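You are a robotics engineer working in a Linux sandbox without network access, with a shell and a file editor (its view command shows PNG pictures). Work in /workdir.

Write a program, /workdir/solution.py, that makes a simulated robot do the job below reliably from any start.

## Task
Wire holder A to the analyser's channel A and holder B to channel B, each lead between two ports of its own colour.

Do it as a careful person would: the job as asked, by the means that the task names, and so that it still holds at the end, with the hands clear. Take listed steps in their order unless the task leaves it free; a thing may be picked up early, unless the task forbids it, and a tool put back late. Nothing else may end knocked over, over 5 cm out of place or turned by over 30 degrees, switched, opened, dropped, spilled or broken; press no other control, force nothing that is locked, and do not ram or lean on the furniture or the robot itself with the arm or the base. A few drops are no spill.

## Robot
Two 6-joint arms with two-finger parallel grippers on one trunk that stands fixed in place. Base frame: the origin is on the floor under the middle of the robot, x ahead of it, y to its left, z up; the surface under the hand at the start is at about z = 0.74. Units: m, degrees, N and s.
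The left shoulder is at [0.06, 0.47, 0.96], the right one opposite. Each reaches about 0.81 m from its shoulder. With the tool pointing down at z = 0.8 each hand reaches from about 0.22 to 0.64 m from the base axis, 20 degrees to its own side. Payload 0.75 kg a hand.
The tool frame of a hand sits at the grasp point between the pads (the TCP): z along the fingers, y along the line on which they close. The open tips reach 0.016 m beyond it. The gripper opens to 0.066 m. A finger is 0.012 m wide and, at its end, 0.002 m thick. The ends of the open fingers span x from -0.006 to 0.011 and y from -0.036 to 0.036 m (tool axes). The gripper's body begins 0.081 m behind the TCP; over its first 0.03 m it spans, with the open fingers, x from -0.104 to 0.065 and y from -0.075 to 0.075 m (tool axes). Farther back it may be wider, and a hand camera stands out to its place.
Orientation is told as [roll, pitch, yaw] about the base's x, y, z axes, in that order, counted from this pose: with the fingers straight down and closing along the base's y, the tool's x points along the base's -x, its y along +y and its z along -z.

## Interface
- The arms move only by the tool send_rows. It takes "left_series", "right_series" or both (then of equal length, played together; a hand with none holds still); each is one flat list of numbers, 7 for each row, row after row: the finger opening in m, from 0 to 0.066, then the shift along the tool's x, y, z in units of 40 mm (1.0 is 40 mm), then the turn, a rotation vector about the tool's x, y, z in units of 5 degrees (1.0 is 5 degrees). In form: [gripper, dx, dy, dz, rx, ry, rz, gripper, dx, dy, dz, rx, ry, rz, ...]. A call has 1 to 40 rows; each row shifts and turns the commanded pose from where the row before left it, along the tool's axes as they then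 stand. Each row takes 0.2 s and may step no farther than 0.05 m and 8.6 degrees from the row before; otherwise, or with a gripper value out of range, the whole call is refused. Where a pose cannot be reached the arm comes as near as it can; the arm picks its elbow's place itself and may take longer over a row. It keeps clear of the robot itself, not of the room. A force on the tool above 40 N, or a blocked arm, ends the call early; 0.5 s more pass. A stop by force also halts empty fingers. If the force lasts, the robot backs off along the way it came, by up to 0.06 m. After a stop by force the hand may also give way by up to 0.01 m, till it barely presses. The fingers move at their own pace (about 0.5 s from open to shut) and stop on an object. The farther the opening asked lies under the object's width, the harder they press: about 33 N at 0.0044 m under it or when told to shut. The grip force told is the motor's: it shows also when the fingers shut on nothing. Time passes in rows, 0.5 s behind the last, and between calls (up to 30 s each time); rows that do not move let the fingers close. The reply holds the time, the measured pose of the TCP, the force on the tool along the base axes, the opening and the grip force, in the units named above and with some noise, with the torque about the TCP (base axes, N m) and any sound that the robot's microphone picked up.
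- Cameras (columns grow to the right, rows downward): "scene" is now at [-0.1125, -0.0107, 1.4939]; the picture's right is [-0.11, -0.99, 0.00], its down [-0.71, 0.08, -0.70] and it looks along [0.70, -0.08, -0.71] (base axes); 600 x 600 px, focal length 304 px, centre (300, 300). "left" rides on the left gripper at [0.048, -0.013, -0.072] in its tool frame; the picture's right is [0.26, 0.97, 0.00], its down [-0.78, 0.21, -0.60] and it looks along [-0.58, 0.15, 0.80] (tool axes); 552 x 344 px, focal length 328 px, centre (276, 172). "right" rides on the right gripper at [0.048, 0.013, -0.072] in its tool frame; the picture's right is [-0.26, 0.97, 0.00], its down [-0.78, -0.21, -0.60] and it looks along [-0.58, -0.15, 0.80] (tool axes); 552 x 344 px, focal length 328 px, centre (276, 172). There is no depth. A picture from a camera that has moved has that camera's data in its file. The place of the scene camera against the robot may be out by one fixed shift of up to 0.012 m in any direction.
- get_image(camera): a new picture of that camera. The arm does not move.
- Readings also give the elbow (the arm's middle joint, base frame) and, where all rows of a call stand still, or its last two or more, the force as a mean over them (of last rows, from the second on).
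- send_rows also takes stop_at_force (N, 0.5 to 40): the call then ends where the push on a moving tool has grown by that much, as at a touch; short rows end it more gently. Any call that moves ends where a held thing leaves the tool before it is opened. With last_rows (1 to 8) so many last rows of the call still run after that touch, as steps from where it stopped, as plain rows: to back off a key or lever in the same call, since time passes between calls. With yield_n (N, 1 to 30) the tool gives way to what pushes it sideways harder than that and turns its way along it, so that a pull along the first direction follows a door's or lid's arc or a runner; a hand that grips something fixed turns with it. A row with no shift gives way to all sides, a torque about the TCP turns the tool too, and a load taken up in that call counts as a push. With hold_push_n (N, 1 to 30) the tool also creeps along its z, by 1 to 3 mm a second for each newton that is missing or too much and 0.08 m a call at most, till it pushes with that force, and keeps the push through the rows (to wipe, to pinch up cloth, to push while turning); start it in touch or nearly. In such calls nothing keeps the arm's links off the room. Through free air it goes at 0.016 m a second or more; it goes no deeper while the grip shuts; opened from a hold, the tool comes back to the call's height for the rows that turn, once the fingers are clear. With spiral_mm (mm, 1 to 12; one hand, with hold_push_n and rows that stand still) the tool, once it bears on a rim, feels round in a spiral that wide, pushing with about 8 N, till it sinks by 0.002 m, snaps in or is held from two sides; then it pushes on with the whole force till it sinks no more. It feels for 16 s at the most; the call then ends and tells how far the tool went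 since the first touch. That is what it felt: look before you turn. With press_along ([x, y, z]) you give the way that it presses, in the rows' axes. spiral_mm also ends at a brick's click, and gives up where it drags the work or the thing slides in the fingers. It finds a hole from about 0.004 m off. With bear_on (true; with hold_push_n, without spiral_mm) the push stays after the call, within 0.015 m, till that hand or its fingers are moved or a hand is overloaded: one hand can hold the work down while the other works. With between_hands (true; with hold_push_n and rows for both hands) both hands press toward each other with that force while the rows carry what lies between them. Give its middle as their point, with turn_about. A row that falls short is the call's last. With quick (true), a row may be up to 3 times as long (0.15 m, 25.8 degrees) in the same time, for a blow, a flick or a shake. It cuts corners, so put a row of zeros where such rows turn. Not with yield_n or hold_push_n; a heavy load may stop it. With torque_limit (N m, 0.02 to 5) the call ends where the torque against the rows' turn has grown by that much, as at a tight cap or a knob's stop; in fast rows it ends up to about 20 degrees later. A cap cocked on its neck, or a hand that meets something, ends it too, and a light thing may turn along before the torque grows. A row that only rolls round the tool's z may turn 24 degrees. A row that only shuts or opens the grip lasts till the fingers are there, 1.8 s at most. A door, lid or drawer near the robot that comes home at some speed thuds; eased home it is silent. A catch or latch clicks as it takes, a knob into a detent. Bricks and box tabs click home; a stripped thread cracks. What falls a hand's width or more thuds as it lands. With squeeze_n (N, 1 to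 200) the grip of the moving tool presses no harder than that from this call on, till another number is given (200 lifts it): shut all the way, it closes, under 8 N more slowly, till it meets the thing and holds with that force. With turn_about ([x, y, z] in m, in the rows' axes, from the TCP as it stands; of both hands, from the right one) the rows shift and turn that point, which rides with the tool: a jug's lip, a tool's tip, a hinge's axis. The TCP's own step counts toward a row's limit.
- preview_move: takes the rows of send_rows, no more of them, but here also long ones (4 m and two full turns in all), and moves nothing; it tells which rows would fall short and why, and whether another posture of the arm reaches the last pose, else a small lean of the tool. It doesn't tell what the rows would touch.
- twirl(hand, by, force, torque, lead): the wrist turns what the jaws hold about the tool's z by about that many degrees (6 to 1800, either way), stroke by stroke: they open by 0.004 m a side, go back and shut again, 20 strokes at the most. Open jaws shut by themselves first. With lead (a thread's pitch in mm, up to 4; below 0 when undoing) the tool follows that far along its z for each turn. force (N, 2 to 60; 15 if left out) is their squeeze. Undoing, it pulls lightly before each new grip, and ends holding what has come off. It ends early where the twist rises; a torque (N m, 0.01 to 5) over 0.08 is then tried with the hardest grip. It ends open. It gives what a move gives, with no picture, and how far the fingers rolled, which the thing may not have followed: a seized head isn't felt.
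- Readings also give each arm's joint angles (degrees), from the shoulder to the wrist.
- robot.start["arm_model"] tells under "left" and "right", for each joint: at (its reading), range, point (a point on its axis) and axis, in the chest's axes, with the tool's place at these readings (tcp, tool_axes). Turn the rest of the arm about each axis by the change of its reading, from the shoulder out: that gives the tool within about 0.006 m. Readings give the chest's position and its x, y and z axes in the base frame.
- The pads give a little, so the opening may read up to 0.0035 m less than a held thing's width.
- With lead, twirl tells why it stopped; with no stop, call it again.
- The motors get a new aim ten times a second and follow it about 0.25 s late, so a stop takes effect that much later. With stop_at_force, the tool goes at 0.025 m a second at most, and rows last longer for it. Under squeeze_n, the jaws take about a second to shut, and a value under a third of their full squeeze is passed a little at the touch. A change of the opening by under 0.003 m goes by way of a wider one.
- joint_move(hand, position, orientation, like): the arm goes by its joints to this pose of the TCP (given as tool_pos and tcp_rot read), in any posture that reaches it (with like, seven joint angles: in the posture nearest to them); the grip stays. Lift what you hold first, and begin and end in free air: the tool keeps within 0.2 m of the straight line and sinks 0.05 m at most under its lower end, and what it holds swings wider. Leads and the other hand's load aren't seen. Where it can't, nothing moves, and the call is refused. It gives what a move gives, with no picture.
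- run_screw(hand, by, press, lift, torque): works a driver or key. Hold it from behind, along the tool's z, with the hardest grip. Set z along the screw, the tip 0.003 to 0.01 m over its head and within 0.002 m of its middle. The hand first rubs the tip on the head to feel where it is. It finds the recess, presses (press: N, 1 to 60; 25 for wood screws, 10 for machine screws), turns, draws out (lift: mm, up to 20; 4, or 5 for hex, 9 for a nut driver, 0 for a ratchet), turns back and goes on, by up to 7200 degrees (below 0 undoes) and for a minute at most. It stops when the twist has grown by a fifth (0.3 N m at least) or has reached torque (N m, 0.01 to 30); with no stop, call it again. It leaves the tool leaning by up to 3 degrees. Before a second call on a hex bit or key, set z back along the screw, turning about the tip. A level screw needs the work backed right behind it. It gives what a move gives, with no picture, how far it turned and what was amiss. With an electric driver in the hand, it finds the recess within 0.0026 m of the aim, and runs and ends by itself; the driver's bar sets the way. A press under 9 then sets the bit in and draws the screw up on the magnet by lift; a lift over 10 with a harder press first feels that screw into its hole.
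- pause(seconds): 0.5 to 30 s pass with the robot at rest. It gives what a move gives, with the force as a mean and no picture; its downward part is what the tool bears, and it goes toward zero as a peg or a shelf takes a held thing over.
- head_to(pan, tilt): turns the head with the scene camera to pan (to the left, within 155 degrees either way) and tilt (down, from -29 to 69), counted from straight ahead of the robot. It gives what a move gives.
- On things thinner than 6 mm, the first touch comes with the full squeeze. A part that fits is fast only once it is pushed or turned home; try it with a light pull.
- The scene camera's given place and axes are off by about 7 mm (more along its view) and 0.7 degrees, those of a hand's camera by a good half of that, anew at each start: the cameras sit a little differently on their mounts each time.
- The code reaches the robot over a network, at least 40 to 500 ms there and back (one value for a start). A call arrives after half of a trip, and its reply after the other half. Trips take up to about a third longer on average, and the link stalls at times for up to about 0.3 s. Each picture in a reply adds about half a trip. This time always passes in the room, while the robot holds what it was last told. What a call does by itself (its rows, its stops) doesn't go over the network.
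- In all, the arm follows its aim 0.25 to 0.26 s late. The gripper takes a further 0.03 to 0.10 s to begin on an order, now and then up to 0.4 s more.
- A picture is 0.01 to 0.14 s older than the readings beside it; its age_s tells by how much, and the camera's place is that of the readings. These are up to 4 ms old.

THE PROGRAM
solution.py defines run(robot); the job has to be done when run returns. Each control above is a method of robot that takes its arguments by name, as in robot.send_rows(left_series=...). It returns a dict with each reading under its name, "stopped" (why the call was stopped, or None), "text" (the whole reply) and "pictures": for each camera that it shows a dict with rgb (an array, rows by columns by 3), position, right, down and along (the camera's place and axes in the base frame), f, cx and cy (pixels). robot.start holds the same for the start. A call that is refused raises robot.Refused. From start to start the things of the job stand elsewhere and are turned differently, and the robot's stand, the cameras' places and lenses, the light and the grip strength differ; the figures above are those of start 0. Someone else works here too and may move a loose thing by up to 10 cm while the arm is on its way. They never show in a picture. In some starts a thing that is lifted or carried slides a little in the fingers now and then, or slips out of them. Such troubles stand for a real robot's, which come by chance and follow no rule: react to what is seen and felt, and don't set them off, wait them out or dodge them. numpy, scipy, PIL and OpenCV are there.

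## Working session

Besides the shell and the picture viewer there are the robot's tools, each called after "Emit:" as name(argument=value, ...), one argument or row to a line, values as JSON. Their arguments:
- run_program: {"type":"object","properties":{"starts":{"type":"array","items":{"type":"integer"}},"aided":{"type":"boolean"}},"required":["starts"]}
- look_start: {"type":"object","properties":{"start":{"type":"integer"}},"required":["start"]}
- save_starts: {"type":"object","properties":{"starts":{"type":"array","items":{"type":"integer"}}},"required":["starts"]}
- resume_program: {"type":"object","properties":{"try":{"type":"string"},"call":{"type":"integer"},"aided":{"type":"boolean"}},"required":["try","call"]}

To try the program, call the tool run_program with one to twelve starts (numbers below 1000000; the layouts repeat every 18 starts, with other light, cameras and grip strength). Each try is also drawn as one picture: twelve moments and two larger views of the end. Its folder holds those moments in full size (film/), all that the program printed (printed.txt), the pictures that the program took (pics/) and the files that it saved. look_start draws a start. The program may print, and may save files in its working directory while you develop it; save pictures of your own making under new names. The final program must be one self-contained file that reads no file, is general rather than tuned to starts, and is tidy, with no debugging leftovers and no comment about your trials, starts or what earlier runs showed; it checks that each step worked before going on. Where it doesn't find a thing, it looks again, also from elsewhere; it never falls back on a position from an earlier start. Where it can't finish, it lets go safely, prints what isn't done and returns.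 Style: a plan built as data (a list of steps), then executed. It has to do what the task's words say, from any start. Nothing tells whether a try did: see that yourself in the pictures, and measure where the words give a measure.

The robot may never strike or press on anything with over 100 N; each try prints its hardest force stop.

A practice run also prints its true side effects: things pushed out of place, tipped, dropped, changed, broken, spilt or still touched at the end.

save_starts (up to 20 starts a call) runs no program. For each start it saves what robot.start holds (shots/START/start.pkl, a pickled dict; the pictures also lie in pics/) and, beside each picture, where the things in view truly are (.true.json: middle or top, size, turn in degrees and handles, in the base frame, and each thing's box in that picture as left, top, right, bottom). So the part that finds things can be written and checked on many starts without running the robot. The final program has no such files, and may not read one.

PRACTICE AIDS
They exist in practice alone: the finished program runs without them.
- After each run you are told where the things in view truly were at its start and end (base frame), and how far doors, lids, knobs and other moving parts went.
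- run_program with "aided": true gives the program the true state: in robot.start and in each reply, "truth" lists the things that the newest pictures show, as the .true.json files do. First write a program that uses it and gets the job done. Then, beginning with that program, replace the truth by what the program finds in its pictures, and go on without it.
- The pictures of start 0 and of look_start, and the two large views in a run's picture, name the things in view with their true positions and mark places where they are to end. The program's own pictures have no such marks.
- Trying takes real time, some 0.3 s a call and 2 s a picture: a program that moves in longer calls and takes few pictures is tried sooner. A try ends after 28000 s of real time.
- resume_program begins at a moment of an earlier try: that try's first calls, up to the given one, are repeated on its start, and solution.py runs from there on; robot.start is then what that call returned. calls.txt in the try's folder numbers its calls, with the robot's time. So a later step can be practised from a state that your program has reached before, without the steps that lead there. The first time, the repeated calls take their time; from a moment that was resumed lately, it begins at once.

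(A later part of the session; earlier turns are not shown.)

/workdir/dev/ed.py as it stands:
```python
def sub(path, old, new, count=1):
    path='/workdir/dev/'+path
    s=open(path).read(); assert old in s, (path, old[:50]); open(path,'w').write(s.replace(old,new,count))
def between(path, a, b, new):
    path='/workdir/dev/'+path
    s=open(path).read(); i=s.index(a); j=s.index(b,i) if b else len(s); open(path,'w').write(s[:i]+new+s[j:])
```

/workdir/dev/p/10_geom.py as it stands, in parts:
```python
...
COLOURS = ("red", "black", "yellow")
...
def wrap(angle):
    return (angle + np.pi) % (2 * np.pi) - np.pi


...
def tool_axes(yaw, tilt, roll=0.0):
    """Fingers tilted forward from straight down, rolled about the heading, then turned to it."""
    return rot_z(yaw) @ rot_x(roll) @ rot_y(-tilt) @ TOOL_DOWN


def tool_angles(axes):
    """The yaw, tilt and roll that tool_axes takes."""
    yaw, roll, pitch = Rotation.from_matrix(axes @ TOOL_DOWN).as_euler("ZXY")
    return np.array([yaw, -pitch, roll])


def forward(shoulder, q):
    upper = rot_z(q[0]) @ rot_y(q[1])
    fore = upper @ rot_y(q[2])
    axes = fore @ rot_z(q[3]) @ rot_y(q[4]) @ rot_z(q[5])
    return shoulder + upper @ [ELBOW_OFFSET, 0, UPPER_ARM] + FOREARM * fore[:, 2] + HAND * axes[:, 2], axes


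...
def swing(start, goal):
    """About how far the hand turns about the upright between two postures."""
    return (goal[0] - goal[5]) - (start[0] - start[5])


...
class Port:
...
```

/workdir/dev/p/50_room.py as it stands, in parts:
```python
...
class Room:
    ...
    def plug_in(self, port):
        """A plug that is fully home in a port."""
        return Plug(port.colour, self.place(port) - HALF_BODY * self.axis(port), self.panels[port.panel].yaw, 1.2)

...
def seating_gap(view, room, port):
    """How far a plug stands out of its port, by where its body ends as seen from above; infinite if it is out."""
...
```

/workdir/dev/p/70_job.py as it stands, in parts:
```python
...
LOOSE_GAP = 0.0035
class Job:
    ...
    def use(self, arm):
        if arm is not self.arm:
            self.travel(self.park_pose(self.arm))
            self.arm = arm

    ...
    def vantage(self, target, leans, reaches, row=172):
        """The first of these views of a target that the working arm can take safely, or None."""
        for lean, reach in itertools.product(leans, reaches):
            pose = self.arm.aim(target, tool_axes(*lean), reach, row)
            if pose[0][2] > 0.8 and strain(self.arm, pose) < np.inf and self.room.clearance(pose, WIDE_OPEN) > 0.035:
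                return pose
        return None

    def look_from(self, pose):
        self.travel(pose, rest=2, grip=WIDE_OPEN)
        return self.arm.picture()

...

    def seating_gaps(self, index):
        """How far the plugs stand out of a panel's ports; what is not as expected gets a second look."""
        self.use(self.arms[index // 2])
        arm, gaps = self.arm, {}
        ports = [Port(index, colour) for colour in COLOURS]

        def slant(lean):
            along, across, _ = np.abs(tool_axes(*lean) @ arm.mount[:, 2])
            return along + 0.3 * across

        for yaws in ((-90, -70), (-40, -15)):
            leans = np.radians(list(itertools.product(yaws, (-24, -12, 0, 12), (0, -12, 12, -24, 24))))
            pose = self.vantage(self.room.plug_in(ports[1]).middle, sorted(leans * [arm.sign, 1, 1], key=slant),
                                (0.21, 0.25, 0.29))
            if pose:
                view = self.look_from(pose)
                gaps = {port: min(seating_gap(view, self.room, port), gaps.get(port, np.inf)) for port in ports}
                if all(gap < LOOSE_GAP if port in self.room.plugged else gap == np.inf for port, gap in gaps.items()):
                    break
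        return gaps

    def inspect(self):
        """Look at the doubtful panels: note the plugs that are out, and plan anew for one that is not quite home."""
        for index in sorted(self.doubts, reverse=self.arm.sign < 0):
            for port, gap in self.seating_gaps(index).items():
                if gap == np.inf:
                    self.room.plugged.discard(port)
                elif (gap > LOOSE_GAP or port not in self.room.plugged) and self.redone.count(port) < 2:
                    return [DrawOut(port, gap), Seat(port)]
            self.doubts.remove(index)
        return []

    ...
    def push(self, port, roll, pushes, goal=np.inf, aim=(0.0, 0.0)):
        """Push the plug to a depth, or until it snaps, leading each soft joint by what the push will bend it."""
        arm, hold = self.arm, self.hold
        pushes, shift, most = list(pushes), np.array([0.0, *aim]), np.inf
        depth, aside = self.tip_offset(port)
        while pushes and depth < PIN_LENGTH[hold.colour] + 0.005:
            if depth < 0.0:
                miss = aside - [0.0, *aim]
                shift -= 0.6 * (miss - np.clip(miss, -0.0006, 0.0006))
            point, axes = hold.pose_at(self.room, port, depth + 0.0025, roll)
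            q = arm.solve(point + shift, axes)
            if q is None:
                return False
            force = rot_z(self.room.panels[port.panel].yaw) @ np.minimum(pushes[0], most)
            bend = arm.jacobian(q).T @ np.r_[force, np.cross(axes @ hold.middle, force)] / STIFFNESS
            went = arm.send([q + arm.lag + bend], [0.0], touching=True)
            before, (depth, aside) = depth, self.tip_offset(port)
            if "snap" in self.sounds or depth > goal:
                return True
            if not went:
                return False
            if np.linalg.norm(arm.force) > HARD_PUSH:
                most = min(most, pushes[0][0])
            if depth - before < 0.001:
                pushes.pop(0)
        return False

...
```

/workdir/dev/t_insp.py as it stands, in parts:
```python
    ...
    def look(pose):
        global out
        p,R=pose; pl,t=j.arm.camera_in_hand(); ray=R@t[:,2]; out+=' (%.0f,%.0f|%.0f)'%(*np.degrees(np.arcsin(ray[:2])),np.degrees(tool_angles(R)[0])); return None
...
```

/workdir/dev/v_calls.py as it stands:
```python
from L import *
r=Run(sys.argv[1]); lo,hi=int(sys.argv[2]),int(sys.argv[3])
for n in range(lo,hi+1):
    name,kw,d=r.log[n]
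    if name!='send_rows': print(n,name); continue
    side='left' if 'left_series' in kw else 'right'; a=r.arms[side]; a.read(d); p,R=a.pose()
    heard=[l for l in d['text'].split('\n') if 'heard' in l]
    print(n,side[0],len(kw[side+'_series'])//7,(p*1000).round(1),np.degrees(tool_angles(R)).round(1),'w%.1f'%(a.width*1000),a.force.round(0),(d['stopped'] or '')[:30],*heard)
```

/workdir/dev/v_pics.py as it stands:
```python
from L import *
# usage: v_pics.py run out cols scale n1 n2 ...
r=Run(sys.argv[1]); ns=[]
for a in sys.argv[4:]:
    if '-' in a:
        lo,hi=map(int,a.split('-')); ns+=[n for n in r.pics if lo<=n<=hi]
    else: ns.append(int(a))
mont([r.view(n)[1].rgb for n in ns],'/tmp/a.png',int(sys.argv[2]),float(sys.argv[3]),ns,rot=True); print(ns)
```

```bash
cd /workdir/dev; ls /workdir/runs | tail -14; python3 v_calls.py 021_start312 480 520 2>&1 | cut -c1-220 | head -60; grep -n -i "take\|planning\|seat\|draw" /workdir/runs/021_start312/out.txt | cut -c1-200 | head -70
```

```text
019_start308
020_start300
021_start309
021_start310
021_start311
021_start312
021_start313
021_start314
021_start315
021_start316
021_start317
021_start318
021_start322
021_start323
480 r 4 [ 503.7 -345.8  798.1] [ 0.3 18.  -9.9] w19.7 [-2. -1. -2.] 
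481 r 3 [ 492.2 -338.6  832.3] [  0.1  17.8 -10.3] w19.7 [ 7.  3. -4.] 
482 joint_move
483 r 23 [ 434.4 -226.9  848.5] [ 94.4 -14.1 -14.3] w65.6 [-1. -1.  2.] 
484 get_image
485 joint_move
486 r 40 [ 451.6 -203.8  848.7] [-19.3  10.1  45.6] w23.3 [-1.  2.  3.] 
487 r 40 [ 452.  -206.3  791.2] [123.6  15.7 -44.2] w23.3 [-0. -1.  4.] 
488 r 5 [ 453.  -207.9  785.8] [ 93.9  34.  -33.5] w23.3 [-0. -1.  2.] 
489 r 3 [ 456.3 -206.6  771. ] [ 94.1  34.  -33. ] w23.3 [-5. -1.  4.] 
490 r 1 [ 458.7 -206.3  770.9] [ 94.1  34.  -33.1] w23.3 [-6. -2.  2.] 
491 r 1 [ 457.9 -207.8  769.9] [ 93.6  34.3 -32.7] w23.3 [ 6.  3. -6.] 
492 r 2 [ 463.5 -205.4  769.4] [ 93.6  34.5 -33.4] w23.3 [-5. -2.  3.] 
493 r 2 [ 466.3 -205.7  763. ] [ 93.8  34.4 -33.4] w23.4 [-10.  -5.   8.] 
494 r 1 [ 466.7 -205.6  762.8] [ 94.   34.2 -33.5] w22.9 [-11.  -7.  16.] 
495 r 6 [ 467.2 -205.8  762.8] [ 93.9  34.  -33.6] w9.9 [0. 0. 1.] 
496 r 3 [ 451.3 -208.3  779.3] [ 94.1  33.6 -33. ] w9.6 [ 6.  2. -6.] 
497 joint_move
498 r 40 [ 452.  -204.8  833. ] [-23.3   7.8  45.4] w9.6 [ 3.  1. -4.] 
499 r 40 [ 407.6 -181.7  827.3] [58.1 22.9  2.3] w9.5 [ -4. -10.  -2.] 
500 r 21 [ 462.7 -162.9  825.7] [ 0.3 34.4  0.2] w9.5 [2. 1. 3.] 
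501 get_image
502 r 2 [ 462.7 -148.1  817.1] [-0.7 36.  -0.3] w9.7 [ -4. -10.   2.] 
503 r 2 [ 467.3 -142.9  812.7] [-0.3 36.5  0. ] w9.7 [-6. -9.  2.] 
504 r 2 [ 474.4 -143.7  810.2] [-0.1 36.5  0.3] w9.7 [-5. -7.  2.] 
505 r 1 [ 478.1 -143.2  806. ] [-0.1 36.5  0.2] w9.7 [-6. -7.  2.] 
506 r 1 [ 480.3 -144.3  805.5] [-0.3 36.4  0. ] w9.7 [-5. -8.  2.] 
507 r 1 [ 483.4 -142.1  805.4] [-0.8 36.3 -0.1] w9.7 [-6. -8.  2.] 
508 r 1 [ 485.5 -140.9  804.4] [-0.7 36.3 -0.1] w9.7 [-8. -8.  2.] 
509 r 1 [ 485.6 -140.7  803.9] [-0.5 36.3 -0.2] w9.7 [-10.  -9.   2.] 
510 r 1 [ 485.9 -140.4  803.4] [-0.2 35.9 -0.2] w9.7 [-17. -11.   3.] 
511 r 1 [ 496.4 -145.1  807.6] [-0.6 36.8 -0.2] w0.0 [3. 2. 1.] stopped in row 1 (right hand):
512 r 1 [ 505.5 -144.5  813.6] [-0.2 37.4  0.2] w0.0 [-4. -3.  1.] 
513 r 1 [ 505.4 -144.7  813.7] [-0.3 37.3  0.2] w0.0 [-1. -2. -4.] 
514 r 9 [ 463.5 -139.8  827.4] [ 0.1 37.1  0.6] w0.0 [ 6.  6. -4.] 
515 joint_move
516 r 3 [ 458.3 -164.3  819.6] [ 0.1 35.8 -0.1] w0.0 [ 5.  6. -4.] 
517 get_image
518 r 1 [ 457.9 -164.2  819.6] [-0.1 35.7  0. ] w0.0 [-1. -0. -1.] 
519 r 4 [ 457.9 -163.9  819.6] [ 0.  35.5 -0. ] w20.1 [-1. -2. -1.] 
520 r 3 [ 435.7 -163.   850.2] [-0.2 35.3 -0. ] w20.1 [ 6.  5. -4.] 
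3:[113 151s] PLAN Take(black [0.363 0.337] yaw98 s1.13 l t18 r0 a-6 c0.0) Seat(0black) Take(black [0.405 0.013] yaw-82 s1.09 l t26 r0 a-6 c0.4) Seat(1black)
4:[113 151s]   Take(black [0.363 0.337] yaw98 s1.13 l t18 r0 a-6 c0.0)
6:[127 174s]   Seat(0black)
9:[146 196s]   Take(black [0.405 0.013] yaw-82 s1.09 l t26 r0 a-6 c0.4)
11:[157 211s]   Seat(1black)
14:[195 252s] PLAN Take(yellow [0.494 0.264] yaw82 s1.18 l t18 r-21 a-6 c1.3) Seat(0yellow) Take(yellow [ 0.439 -0.057] yaw-102 s1.15 l t26 r15 a-6 c1.7) Seat(1yellow)
15:[195 252s]   Take(yellow [0.494 0.264] yaw82 s1.18 l t18 r-21 a-6 c1.3)
17:[210 276s]   Seat(0yellow)
20:[231 298s]   Take(yellow [ 0.439 -0.057] yaw-102 s1.15 l t26 r15 a-6 c1.7)
21:[234 304s] Planning anew: the yellow plug is not where it was.
22:[254 328s] PLAN Take(yellow [ 0.439 -0.028] yaw-94 s0.99 l t26 r8 a-6 c1.2) Seat(1yellow)
23:[254 328s]   Take(yellow [ 0.439 -0.028] yaw-94 s0.99 l t26 r8 a-6 c1.2)
25:[269 352s]   Seat(1yellow)
28:[313 398s] PLAN Take(red [ 0.295 -0.06 ] yaw-96 s1.17 l t18 r0 a-6 c0.1) Seat(1red) Take(red [0.329 0.265] yaw84 s1.18 l t18 r0 a-6 c0.2) Seat(0red)
29:[313 398s]   Take(red [ 0.295 -0.06 ] yaw-96 s1.17 l t18 r0 a-6 c0.1)
31:[328 423s]   Seat(1red)
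34:[349 445s]   Take(red [0.329 0.265] yaw84 s1.18 l t18 r0 a-6 c0.2)
36:[362 462s]   Seat(0red)
39:[402 506s] PLAN Take(black [ 0.423 -0.134] yaw102 s1.12 r t18 r0 a-6 c0.0) LayDown([ 0.366 -0.233] yaw90)
40:[402 506s]   Take(black [ 0.423 -0.134] yaw102 s1.12 r t18 r0 a-6 c0.0)
43:[443 562s] PLAN Take(red [ 0.491 -0.528] yaw-86 s1.20 r t18 r8 a-6 c0.3) Seat(3red) Take(red [ 0.467 -0.201] yaw94 s1.20 r t26 r-21 a-6 c2.0) Seat(2red)
44:[443 562s]   Take(red [ 0.491 -0.528] yaw-86 s1.20 r t18 r8 a-6 c0.3)
46:[457 585s]   Seat(3red)
49:[481 610s]   Take(red [ 0.467 -0.201] yaw94 s1.20 r t26 r-21 a-6 c2.0)
51:[496 644s]   Seat(2red)
55:[517 682s] Planning anew: the red plug is not seen to sit in the fingers.
57:[526 698s]   DrawOut(2black)
59:[536 709s] Planning anew: the black plug is not seen to sit in the fingers.
61:[545 724s]   DrawOut(2black)
63:[554 735s] Planning anew: the black plug is not seen to sit in the fingers.
65:[583 771s] PLAN Take(red [ 0.483 -0.15 ] yaw2 s1.14 r t26 r0 a-10 c2.2) Seat(2red)
66:[583 771s]   Take(red [ 0.483 -0.15 ] yaw2 s1.14 r t26 r0 a-10 c2.2)
68:[598 791s]   Seat(2red)
73:[662 853s] PLAN Take(black [ 0.366 -0.231] yaw76 s0.96 r t18 r8 a-6 c0.2) Seat(2black) Take(black [ 0.479 -0.453] yaw-86 s1.10 r t18 r15 a-6 c0.7) Seat(3black)
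74:[662 853s]   Take(black [ 0.366 -0.231] yaw76 s0.96 r t18 r8 a-6 c0.2)
76:[676 872s]   Seat(2black)
79:[699 895s]   Take(black [ 0.479 -0.453] yaw-86 s1.10 r t18 r15 a-6 c0.7)
81:[712 912s]   Seat(3black)
84:[753 956s] PLAN Take(yellow [ 0.34  -0.127] yaw92 s1.18 r t18 r0 a-6 c0.0) Seat(2yellow) Take(yellow [ 0.344 -0.454] yaw-92 s0.93 r t11 r0 a-6 c0.2) Seat(3yellow)
85:[753 956s]   Take(yellow [ 0.34  -0.127] yaw92 s1.18 r t18 r0 a-6 c0.0)
87:[765 974s]   Seat(2yellow)
90:[787 996s]   Take(yellow [ 0.344 -0.454] yaw-92 s0.93 r t11 r0 a-6 c0.2)
92:[798 1012s]   Seat(3yellow)
```

```bash
cd /workdir/dev; cat devlog.py; cat summ.py; cat ed.py
```

```text
import pickle as _pickle, traceback as _tb, builtins as _b
NOTES = []
class _Proxy:
    def __init__(s, robot):
        s._r = robot; s.start = robot.start; s.Refused = robot.Refused; s.n = 0; s.t = 0
        s.log = [('start', None, {k: v for k, v in robot.start.items() if k != 'pictures'})]
    def __getattr__(s, name):
        f = getattr(s._r, name)
        def call(**kw):
            r = f(**kw); s.n += 1; s.t = r.get('time', s.t)
            d = {k: v for k, v in r.items() if k != 'pictures'}
            d['pictures'] = {c: {k: v for k, v in p.items() if k != 'rgb'} for c, p in r.get('pictures', {}).items()}
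            s.log.append((name, kw, d))
            return r
        return call
_P = None; _OUT = []
def note(tag, **kw):
    NOTES.append((_P.n, tag, kw))
def print(*a, **k):
    _OUT.append('[%d %.0fs] ' % (_P.n, _P.t) + ' '.join(str(x) for x in a))
_picture = Arm.picture
def _pic(self):
    v = _picture(self)
    note('pic', side=self.side, q=self.q.copy(), errors=self.errors.copy(), width=self.width, place=v.place, axes=v.axes, rgb=cv2.imencode('.png', v.rgb[..., ::-1])[1] if SAVE_RGB else None)
    return v
Arm.picture = _pic
SAVE_RGB = True

def _brief(step):
    n=type(step).__name__
    if n=='Take': g=step.grip; return f"Take({step.plug.colour} {np.round(step.plug.middle[:2],3)} yaw{np.degrees(step.plug.yaw):.0f} s{step.plug.score:.2f} {g.arm.side[0]} t{np.degrees(g.tilt):.0f} r{np.degrees(g.roll):.0f} a{g.ahead*1000:.0f} c{g.cost:.1f})"
    if n=='Drag': return f"Drag({step.piece.colour} {np.round(step.piece.middle[:2],3)} -> {np.round(step.goal[:2],3)} {step.grip.arm.side[0]})"
    if n=='LayDown' and step.place: return f"LayDown({np.round(step.place.middle[:2],3)} yaw{np.degrees(step.place.yaw):.0f})"
    return f"{n}({step.port.panel}{step.port.colour})" if hasattr(step,'port') else n
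def _wrap(cls, name, before=None, after=None):
    f = getattr(cls, name)
    def g(self, *a, **k):
        if before: before(self, *a, **k)
        r = f(self, *a, **k)
        if after: after(self, r, *a, **k)
        return r
    setattr(cls, name, g)
def _cal(self, r, *a):
    note('cal', errors=[a.errors.copy() for a in self.arms], panels=[(p.middle, p.yaw) for p in self.panels])
    print('cal', r, [sum(s[0] is a for s in self.sightings(self.values, 20)) for a in self.arms], 'of', len(self.pictures), 'moved', np.round(1000 * self.values[30::3]))
_wrap(Calibration, 'fit', after=_cal)
_wrap(Planner, 'plan', after=lambda self, r: (print('PLAN', *[_brief(s) for s in r]), note('plan', plugged=[(p.panel, p.colour) for p in self.room.plugged])))
for _n in ('take', 'seat', 'lay_down', 'drag', 'draw_out'):
    _wrap(Job, _n, before=lambda self, step: print(' ', _brief(step)))
_wrap(Job, 'survey', before=lambda self, *a: note('survey'))
_wrap(Job, 'pinch', after=lambda self, r, thing, grip, *a: print('   pinched', np.round(thing.middle, 4), 'w%.4f' % self.arm.width, 't%.0f r%.0f' % (np.degrees(grip.tilt), np.degrees(grip.roll)), 'err', np.round(1000 * (self.arm.pose()[0] - grip.pose(thing)[0]), 1)))
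_wrap(Job, 'push', before=lambda self, port, roll, pushes, *a: note('push' if pushes is ENTERING else 'snap', port=(port.panel, port.colour), roll=roll, hold=(self.hold.middle, self.hold.pointing), side=self.arm.side),
      after=lambda self, r, port, roll, pushes, *a: (r and pushes is ENTERING) or print('   pushed', r, 'enter' if pushes is ENTERING else 'snap', 'depth %.1f' % (1000 * self.tip_offset(port)[0]), np.round(1000 * self.tip_offset(port)[1][1:], 1), 'roll %.0f' % np.degrees(roll), 'F', self.arm.force.round(0)))
_fit = fit_hold
def fit_hold(view, hold):
    h, share = _fit(view, hold); d = h.middle - hold.middle
    print('   fit', hold.colour, '%.2f' % share, 'along %.1f across %.1f side %.1f pitch %.1f' % (1000 * d @ hold.pointing, 1000 * d @ np.cross(hold.pointing, [0, 1, 0]), 1000 * d[1], np.degrees(np.cross(hold.pointing, h.pointing)[1])))
    return h, share
_wrap(Job, 'seating_gaps', after=lambda self, r, i: print('   gaps', i, [round(1000 * g) if g < 1 else None for g in r.values()]))
_run = run
def run(robot):
    global _P
    np.set_printoptions(precision=4, suppress=True, linewidth=200)
    _P = _Proxy(robot)
    try:
        _run(_P)
    except Exception:
        _OUT.append(_tb.format_exc()); _b.print(_tb.format_exc()[-600:])
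    finally:
        _pickle.dump((_P.log, NOTES), open('log.pkl', 'wb')); open('out.txt', 'w').write('\n'.join(_OUT) + '\n')
        _b.print(_OUT[-1][-200:] if _OUT else '')
from L import *
import re
for p in sys.argv[1:]:
    r=Run(p); txt=open(f'/workdir/runs/{p}/out.txt').read().split('\n')
    fits=np.array([[float(x) for x in m.groups()] for l in txt for m in [re.search(r'fit \w+ (\S+) along (\S+) across (\S+) side (\S+) pitch (\S+)',l)] if m])
    errs=np.array([[float(x) for x in m.group(1).split()] for l in txt for m in [re.search(r'pinched.*err \[(.*)\]',l)] if m])
    print('==',p,txt[-2][:60],'| share min %.2f'%fits[:,0].min(),'max along %.1f across %.1f pitch %.1f'%tuple(np.abs(fits[:,[1,2,4]]).max(0)),'| pinch err',np.abs(errs).max(0))
    print('  ',' '.join(l.split('gaps')[1] for l in txt if 'gaps' in l).replace(', ',','))
    for l in txt:
        if any(k in l for k in ('anew','False','Letting','Cannot','Drag(','DrawOut','Error')) and 'PLAN' not in l: print('  ',l[:130])
    for n,(name,kw,d) in enumerate(r.log):
        if d.get('stopped') or 'pop' in d.get('text','').partition('heard')[2] or 'thud' in d.get('text','').partition('heard')[2]: print('   call',n,(d.get('stopped') or '')[:90],d['text'].partition('heard')[2][:40])
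    seen={}
    for n in sorted(r.pics)[-8:]:
        for t in r.log[n][2].get('truth',[]):
            if 'plug' in t['name']:
                c=t['name'].split()[0]
                port=min((q for q in ALL_PORTS if q.colour==c),key=lambda q:distance(r.room.place(q),t['centre']))
                seen[port]=np.array(t['centre'])-r.room.place(port)
    if seen: print('   truth: %d seen, x %.1f..%.1f, off %.1f'%(len(seen),1000*min(v[0] for v in seen.values()),1000*max(v[0] for v in seen.values()),1000*max(np.abs(v[1:]).max() for v in seen.values())))
def sub(path, old, new, count=1):
    path='/workdir/dev/'+path
    s=open(path).read(); assert old in s, (path, old[:50]); open(path,'w').write(s.replace(old,new,count))
def between(path, a, b, new):
    path='/workdir/dev/'+path
    s=open(path).read(); i=s.index(a); j=s.index(b,i) if b else len(s); open(path,'w').write(s[:i]+new+s[j:])
```

```bash
cd /workdir/dev; python3 - <<'E'
from ed import *
sub('p/10_geom.py','''    """About how far the hand turns about the upright between two postures."""
    return (goal[0] - goal[5]) - (start[0] - start[5])
''','''    """How far the hand turns about the upright between two postures, which may be the long way round."""
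    rough = (goal[0] - goal[5]) - (start[0] - start[5])
    before, after = (tool_angles(forward(np.zeros(3), q)[1])[0] for q in (start, goal))
    return rough + wrap(after - before - rough)
''')
sub('p/70_job.py','''            if "snap" in self.sounds or depth > goal:
                return True
            if not went:
                return False
''','''            if "snap" in self.sounds or (went and depth > goal):
                return True
            if not went:
                return False
''')
between('p/70_job.py','    def seating_gaps','    def inspect','''    def seating_gaps(self, index):
        """How far the plugs stand out of a panel's ports; one that should be home and seems not gets a second look."""
        self.use(self.arms[index // 2])
        arm, gaps = self.arm, {}
        ports = [Port(index, colour) for colour in COLOURS]
        middle = self.room.plug_in(ports[1]).middle

        def slant(lean):
            along, across, _ = np.abs(tool_axes(*lean) @ arm.mount[:, 2])
            return along + 0.3 * across

        for yaws in ((-90, -70), (-40, -15)):
            leans = np.radians(list(itertools.product(yaws, (-24, -12, 0, 12), (0, -12, 12, -24, 24))))
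            pose = self.vantage(middle, sorted(leans * [arm.sign, 1, 1], key=slant), (0.21, 0.25, 0.29))
            if ports and pose:
                view = self.look_from(pose)
                gaps.update({port: min(seating_gap(view, self.room, port), gaps.get(port, np.inf)) for port in ports})
                ports = [port for port in ports if port in self.room.plugged and gaps[port] > LOOSE_GAP]
        return gaps

''')
E
awk 'length>120' p/*.py; ./build.sh dev; cat t_replan.py | head -40; cat L.py
```

```text
from L import *
from t_plan import brief
def rebuild(r,n):
    kw=[kw for m,t,kw in r.notes if t=='plan' and m==n][0]; s=max(m for m,t,_ in r.notes if t=='survey' and m<n)
    r.view(max(r.pics)); room=Room(r.panels); room.plugged={Port(*p) for p in kw['plugged']}
    b=BenchMap(*room.bench())
    for k in r.pics:
        if s<k<=n:
            a,v=r.view(k); b.add(v,finger_mask(a,v)|room.mask(v))
    return room,b
def draw(b,room,leads,scale=1.2):
    im=np.zeros(b.steepness.shape+(3,),np.float32)+np.where(b.steepness>0,150,90)[...,None]
    for s,c in zip(b.scores,[(220,0,0),(0,0,0),(240,220,0)]): im=im*(1-s[...,None])+s[...,None]*np.array(c)
    im=im.astype(np.uint8)
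    for l in leads: cv2.polylines(im,[b.cell(l.cable).astype(np.int32)],False,(0,255,255),1)
    for p in ALL_PORTS: cv2.circle(im,tuple(int(x) for x in b.cell(room.place(p))),4,(0,200,0) if p in room.plugged else (255,255,255),-1)
    return cv2.resize(im[::-1,::-1],None,fx=scale,fy=scale)
if __name__=='__main__':
    r=Run(sys.argv[1]); ims=[]
    for n in map(int,sys.argv[2:]):
        room,b=rebuild(r,n); P=Planner(room,b,list(r.arms.values()),[]); options=[]; plugs=[]; F={c:find_leads(b,room,c) for c in COLOURS}; P.leads=[l for c in COLOURS for l in F[c][0]]
        for colour in COLOURS:
            leads,singles=F[colour]
            plugs+=singles+[e for l in leads for e in l.ends if isinstance(e,Plug)]
            print(colour,[('%.2f'%l.score,[e.middle[:2].round(2).tolist() if isinstance(e,Plug) else e.panel for e in l.ends]) for l in leads],[s.middle[:2].round(2).tolist() for s in singles])
            options+=[o for l in leads for o in P.for_lead(l,leads)]+[o for s in singles for o in P.for_single(s,leads)]
        for c,h,st in sorted(((c,P.harm(st,plugs),st) for c,st in options if st),key=lambda o:o[0]+o[1])[:7]:
            print('  %.1f+%.0f'%(c,h),*[('L' if isinstance(s,LayDown) else brief(s)) for s in st])
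        ims.append(draw(b,room,P.leads,0.9))
    Image.fromarray(np.vstack(ims)).save('/tmp/a.png')
import sys,pickle,glob,time,os
os.environ['OMP_NUM_THREADS']='1'
sys.path.insert(0,'/workdir/dev')
for f in sorted(glob.glob('/workdir/dev/p/*.py')): exec(compile(open(f).read(),f,'exec'))
from mont import mont
from PIL import Image
np.set_printoptions(precision=4,suppress=True,linewidth=200)
class Rb: pass
class Run:
        s.log,s.notes=pickle.load(open(f'/workdir/runs/{path}/log.pkl','rb')); s.path=path
        rb=Rb(); rb.start=s.log[0][2]; s.arms={k:Arm(rb,k,set()) for k in SIDES}
        s.pics={n:kw for n,t,kw in s.notes if t=='pic'}
        s.cals=[(n,kw) for n,t,kw in s.notes if t=='cal']
        if s.cals: s.setcal(s.cals[-1][1])
    def setcal(s,kw):
        s.panels=[Panel(nm,m,y) for nm,(m,y) in zip(PANELS,kw['panels'])]; s.room=Room(s.panels)
        for a,e in zip(s.arms.values(),kw['errors']): a.errors=e
    def view(s,n):
        c=[kw for m,kw in s.cals if m<=n]
        if s.cals: s.setcal(c[-1] if c else s.cals[0][1])
        k=s.pics[n]; P=s.log[n][2]['pictures'][k['side']]; a=s.arms[k['side']]; a.q=k['q']; a.width=k['width']
        return a,View(cv2.imdecode(k['rgb'],1)[...,::-1].copy(),*a.camera(),P['f'],np.array([P['cx'],P['cy']])-0.5)
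    def truth(s,n): return [(t['name'],t['centre'],t.get('tilt')) for t in s.log[n][2].get('truth',[]) if 'plug' in t['name']]
def jac(arm,q):
    p0,R0=forward(arm.shoulder,q); J=np.zeros((6,6))
    for i in range(6):
        d=np.zeros(6); d[i]=1e-5; p,R=forward(arm.shoulder,q+d); J[:3,i]=(p-p0)/1e-5; J[3:,i]=R0@turn_between(R0,R)/1e-5
    return J
def play(p,R,series):
    for row in np.reshape(series,(-1,7)):
        p=p+R@row[1:4]*0.04; R=R@turn_by(np.radians(row[4:]*5))
    return p,R
def survey_run(s): return Run(('008' if s<9 else '009')+f'_start{s}')
def all_truth(r):
    out=[]
    for _,_,d in r.log:
        for t in d.get('truth',[]):
            if 'plug' in t['name'] and not any(c==t['name'].split()[0] and distance(p,t['centre'])<0.003 for c,p in out): out.append((t['name'].split()[0],np.array(t['centre'])))
    return out
```

```bash
cd /workdir/runs/021_start312; ls; ls film | head -30; cat printed.txt | head; tail -12 out.txt | cut -c1-200; sed -n 73,83p out.txt | cut -c1-200
```

```text
calls.txt
film
film.png
log.pkl
out.txt
pics
printed.txt
solution.py
00_0s.png
01_32s.png
02_72s.png
03_127s.png
04_182s.png
05_257s.png
06_358s.png
07_494s.png
08_643s.png
09_791s.png
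10_926s.png
11_1061s.png
[836 1061s] Both holders are wired.
[768 979s]    fit yellow 0.74 along 1.0 across -0.5 side 0.2 pitch -0.3
[784 992s]    pushed True snap depth 13.1 [ 0.3 -0.5] roll 0 F [-16.  -1.  -2.]
[787 996s]   Take(yellow [ 0.344 -0.454] yaw-92 s0.93 r t11 r0 a-6 c0.2)
[797 1010s]    pinched [ 0.3423 -0.4516  0.746 ] w0.0105 t11 r0 err [ 0.5 -0.5 -0.9]
[798 1012s]   Seat(3yellow)
[801 1017s]    fit yellow 0.83 along 1.7 across -2.7 side -0.2 pitch -0.6
[817 1031s]    pushed True snap depth 14.4 [-0.3 -1.4] roll 0 F [-18.  -0.  -1.]
[823 1040s]    gaps 3 [1, 1, 1]
[826 1042s]    gaps 2 [1, 2, 0]
[831 1052s]    gaps 1 [0, 0, 0]
[834 1055s]    gaps 0 [0, 1, 0]
[836 1061s] Both holders are wired.
[662 853s] PLAN Take(black [ 0.366 -0.231] yaw76 s0.96 r t18 r8 a-6 c0.2) Seat(2black) Take(black [ 0.479 -0.453] yaw-86 s1.10 r t18 r15 a-6 c0.7) Seat(3black)
[662 853s]   Take(black [ 0.366 -0.231] yaw76 s0.96 r t18 r8 a-6 c0.2)
[675 871s]    pinched [ 0.3653 -0.2316  0.746 ] w0.0109 t18 r8 err [ 0.5  0.  -0.1]
[676 872s]   Seat(2black)
[679 877s]    fit black 0.76 along 0.3 across -1.3 side 0.1 pitch -0.6
[696 891s]    pushed True snap depth 15.5 [ 0.6 -0.3] roll 0 F [-27.  -3.  -0.]
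[699 895s]   Take(black [ 0.479 -0.453] yaw-86 s1.10 r t18 r15 a-6 c0.7)
[711 911s]    pinched [ 0.4743 -0.4386  0.746 ] w0.0106 t11 r8 err [1.  0.2 0.4]
[712 912s]   Seat(3black)
[715 917s]    fit black 0.79 along -0.2 across -1.2 side 0.1 pitch 0.1
[730 930s]    pushed True snap depth 15.6 [ 0.6 -0.9] roll 0 F [-17.   1.  -2.]
```

```bash
cd /workdir/dev; python3 v_pics.py 021_start312 2 1.0 823 826 831 834; python3 v_calls.py 021_start312 684 699 | cut -c1-160
```

```text
[823, 826, 831, 834]
684 r 1 [ 484.3 -182.6  799.6] [-0.  17.   0.1] w10.9 [-7. -5.  1.] 
685 r 1 [ 486.5 -183.   799.4] [-0.  17.   0.1] w10.9 [-6. -4.  2.] 
686 r 1 [ 487.3 -182.9  799.3] [-0.  17.1  0.1] w10.9 [-7. -5.  3.] 
687 r 1 [ 490.4 -183.   799.2] [ 0.2 17.1 -0.1] w10.9 [-9. -5.  0.] 
688 r 1 [ 492.8 -183.1  799. ] [ 0.4 17.1 -0.2] w10.9 [-10.  -5.   1.] 
689 r 1 [ 494.4 -182.9  799.1] [ 0.3 17.1 -0. ] w10.9 [-10.  -4.   2.] 
690 r 1 [ 497.4 -183.1  798.7] [ 0.5 17.2  0.1] w10.9 [-12.  -4.   0.] 
691 r 1 [ 499.  -182.5  798.9] [ 0.3 17.   0. ] w10.9 [-16.  -5.   2.] 
692 r 1 [ 499.4 -182.5  799. ] [ 0.3 16.9  0. ] w10.9 [-16.  -6.   3.] 
693 r 1 [ 499.7 -182.6  799.1] [ 0.3 16.9  0. ] w10.9 [-16.  -1.   1.] 
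694 r 1 [ 501.1 -182.6  799.2] [ 0.5 17.   0.1] w10.9 [-19.   0.   1.] 
695 r 1 [ 501.4 -182.6  799.2] [ 0.6 17.   0.1] w10.9 [-21.  -2.  -0.] 
696 r 1 [ 502.8 -182.7  799.2] [ 0.7 17.   0.1] w10.9 [-27.  -3.  -0.]  heard: snap
697 r 1 [ 502.4 -183.1  799.1] [ 0.5 16.9  0.1] w10.9 [-1. -1.  1.] 
698 r 4 [ 502.4 -183.2  799.3] [ 0.6 17.   0.1] w19.7 [ 1.  0. -2.] 
699 r 3 [ 490.7 -183.6  833.6] [ 0.2 16.7  0.1] w19.7 [ 8.  5. -3.] 
```

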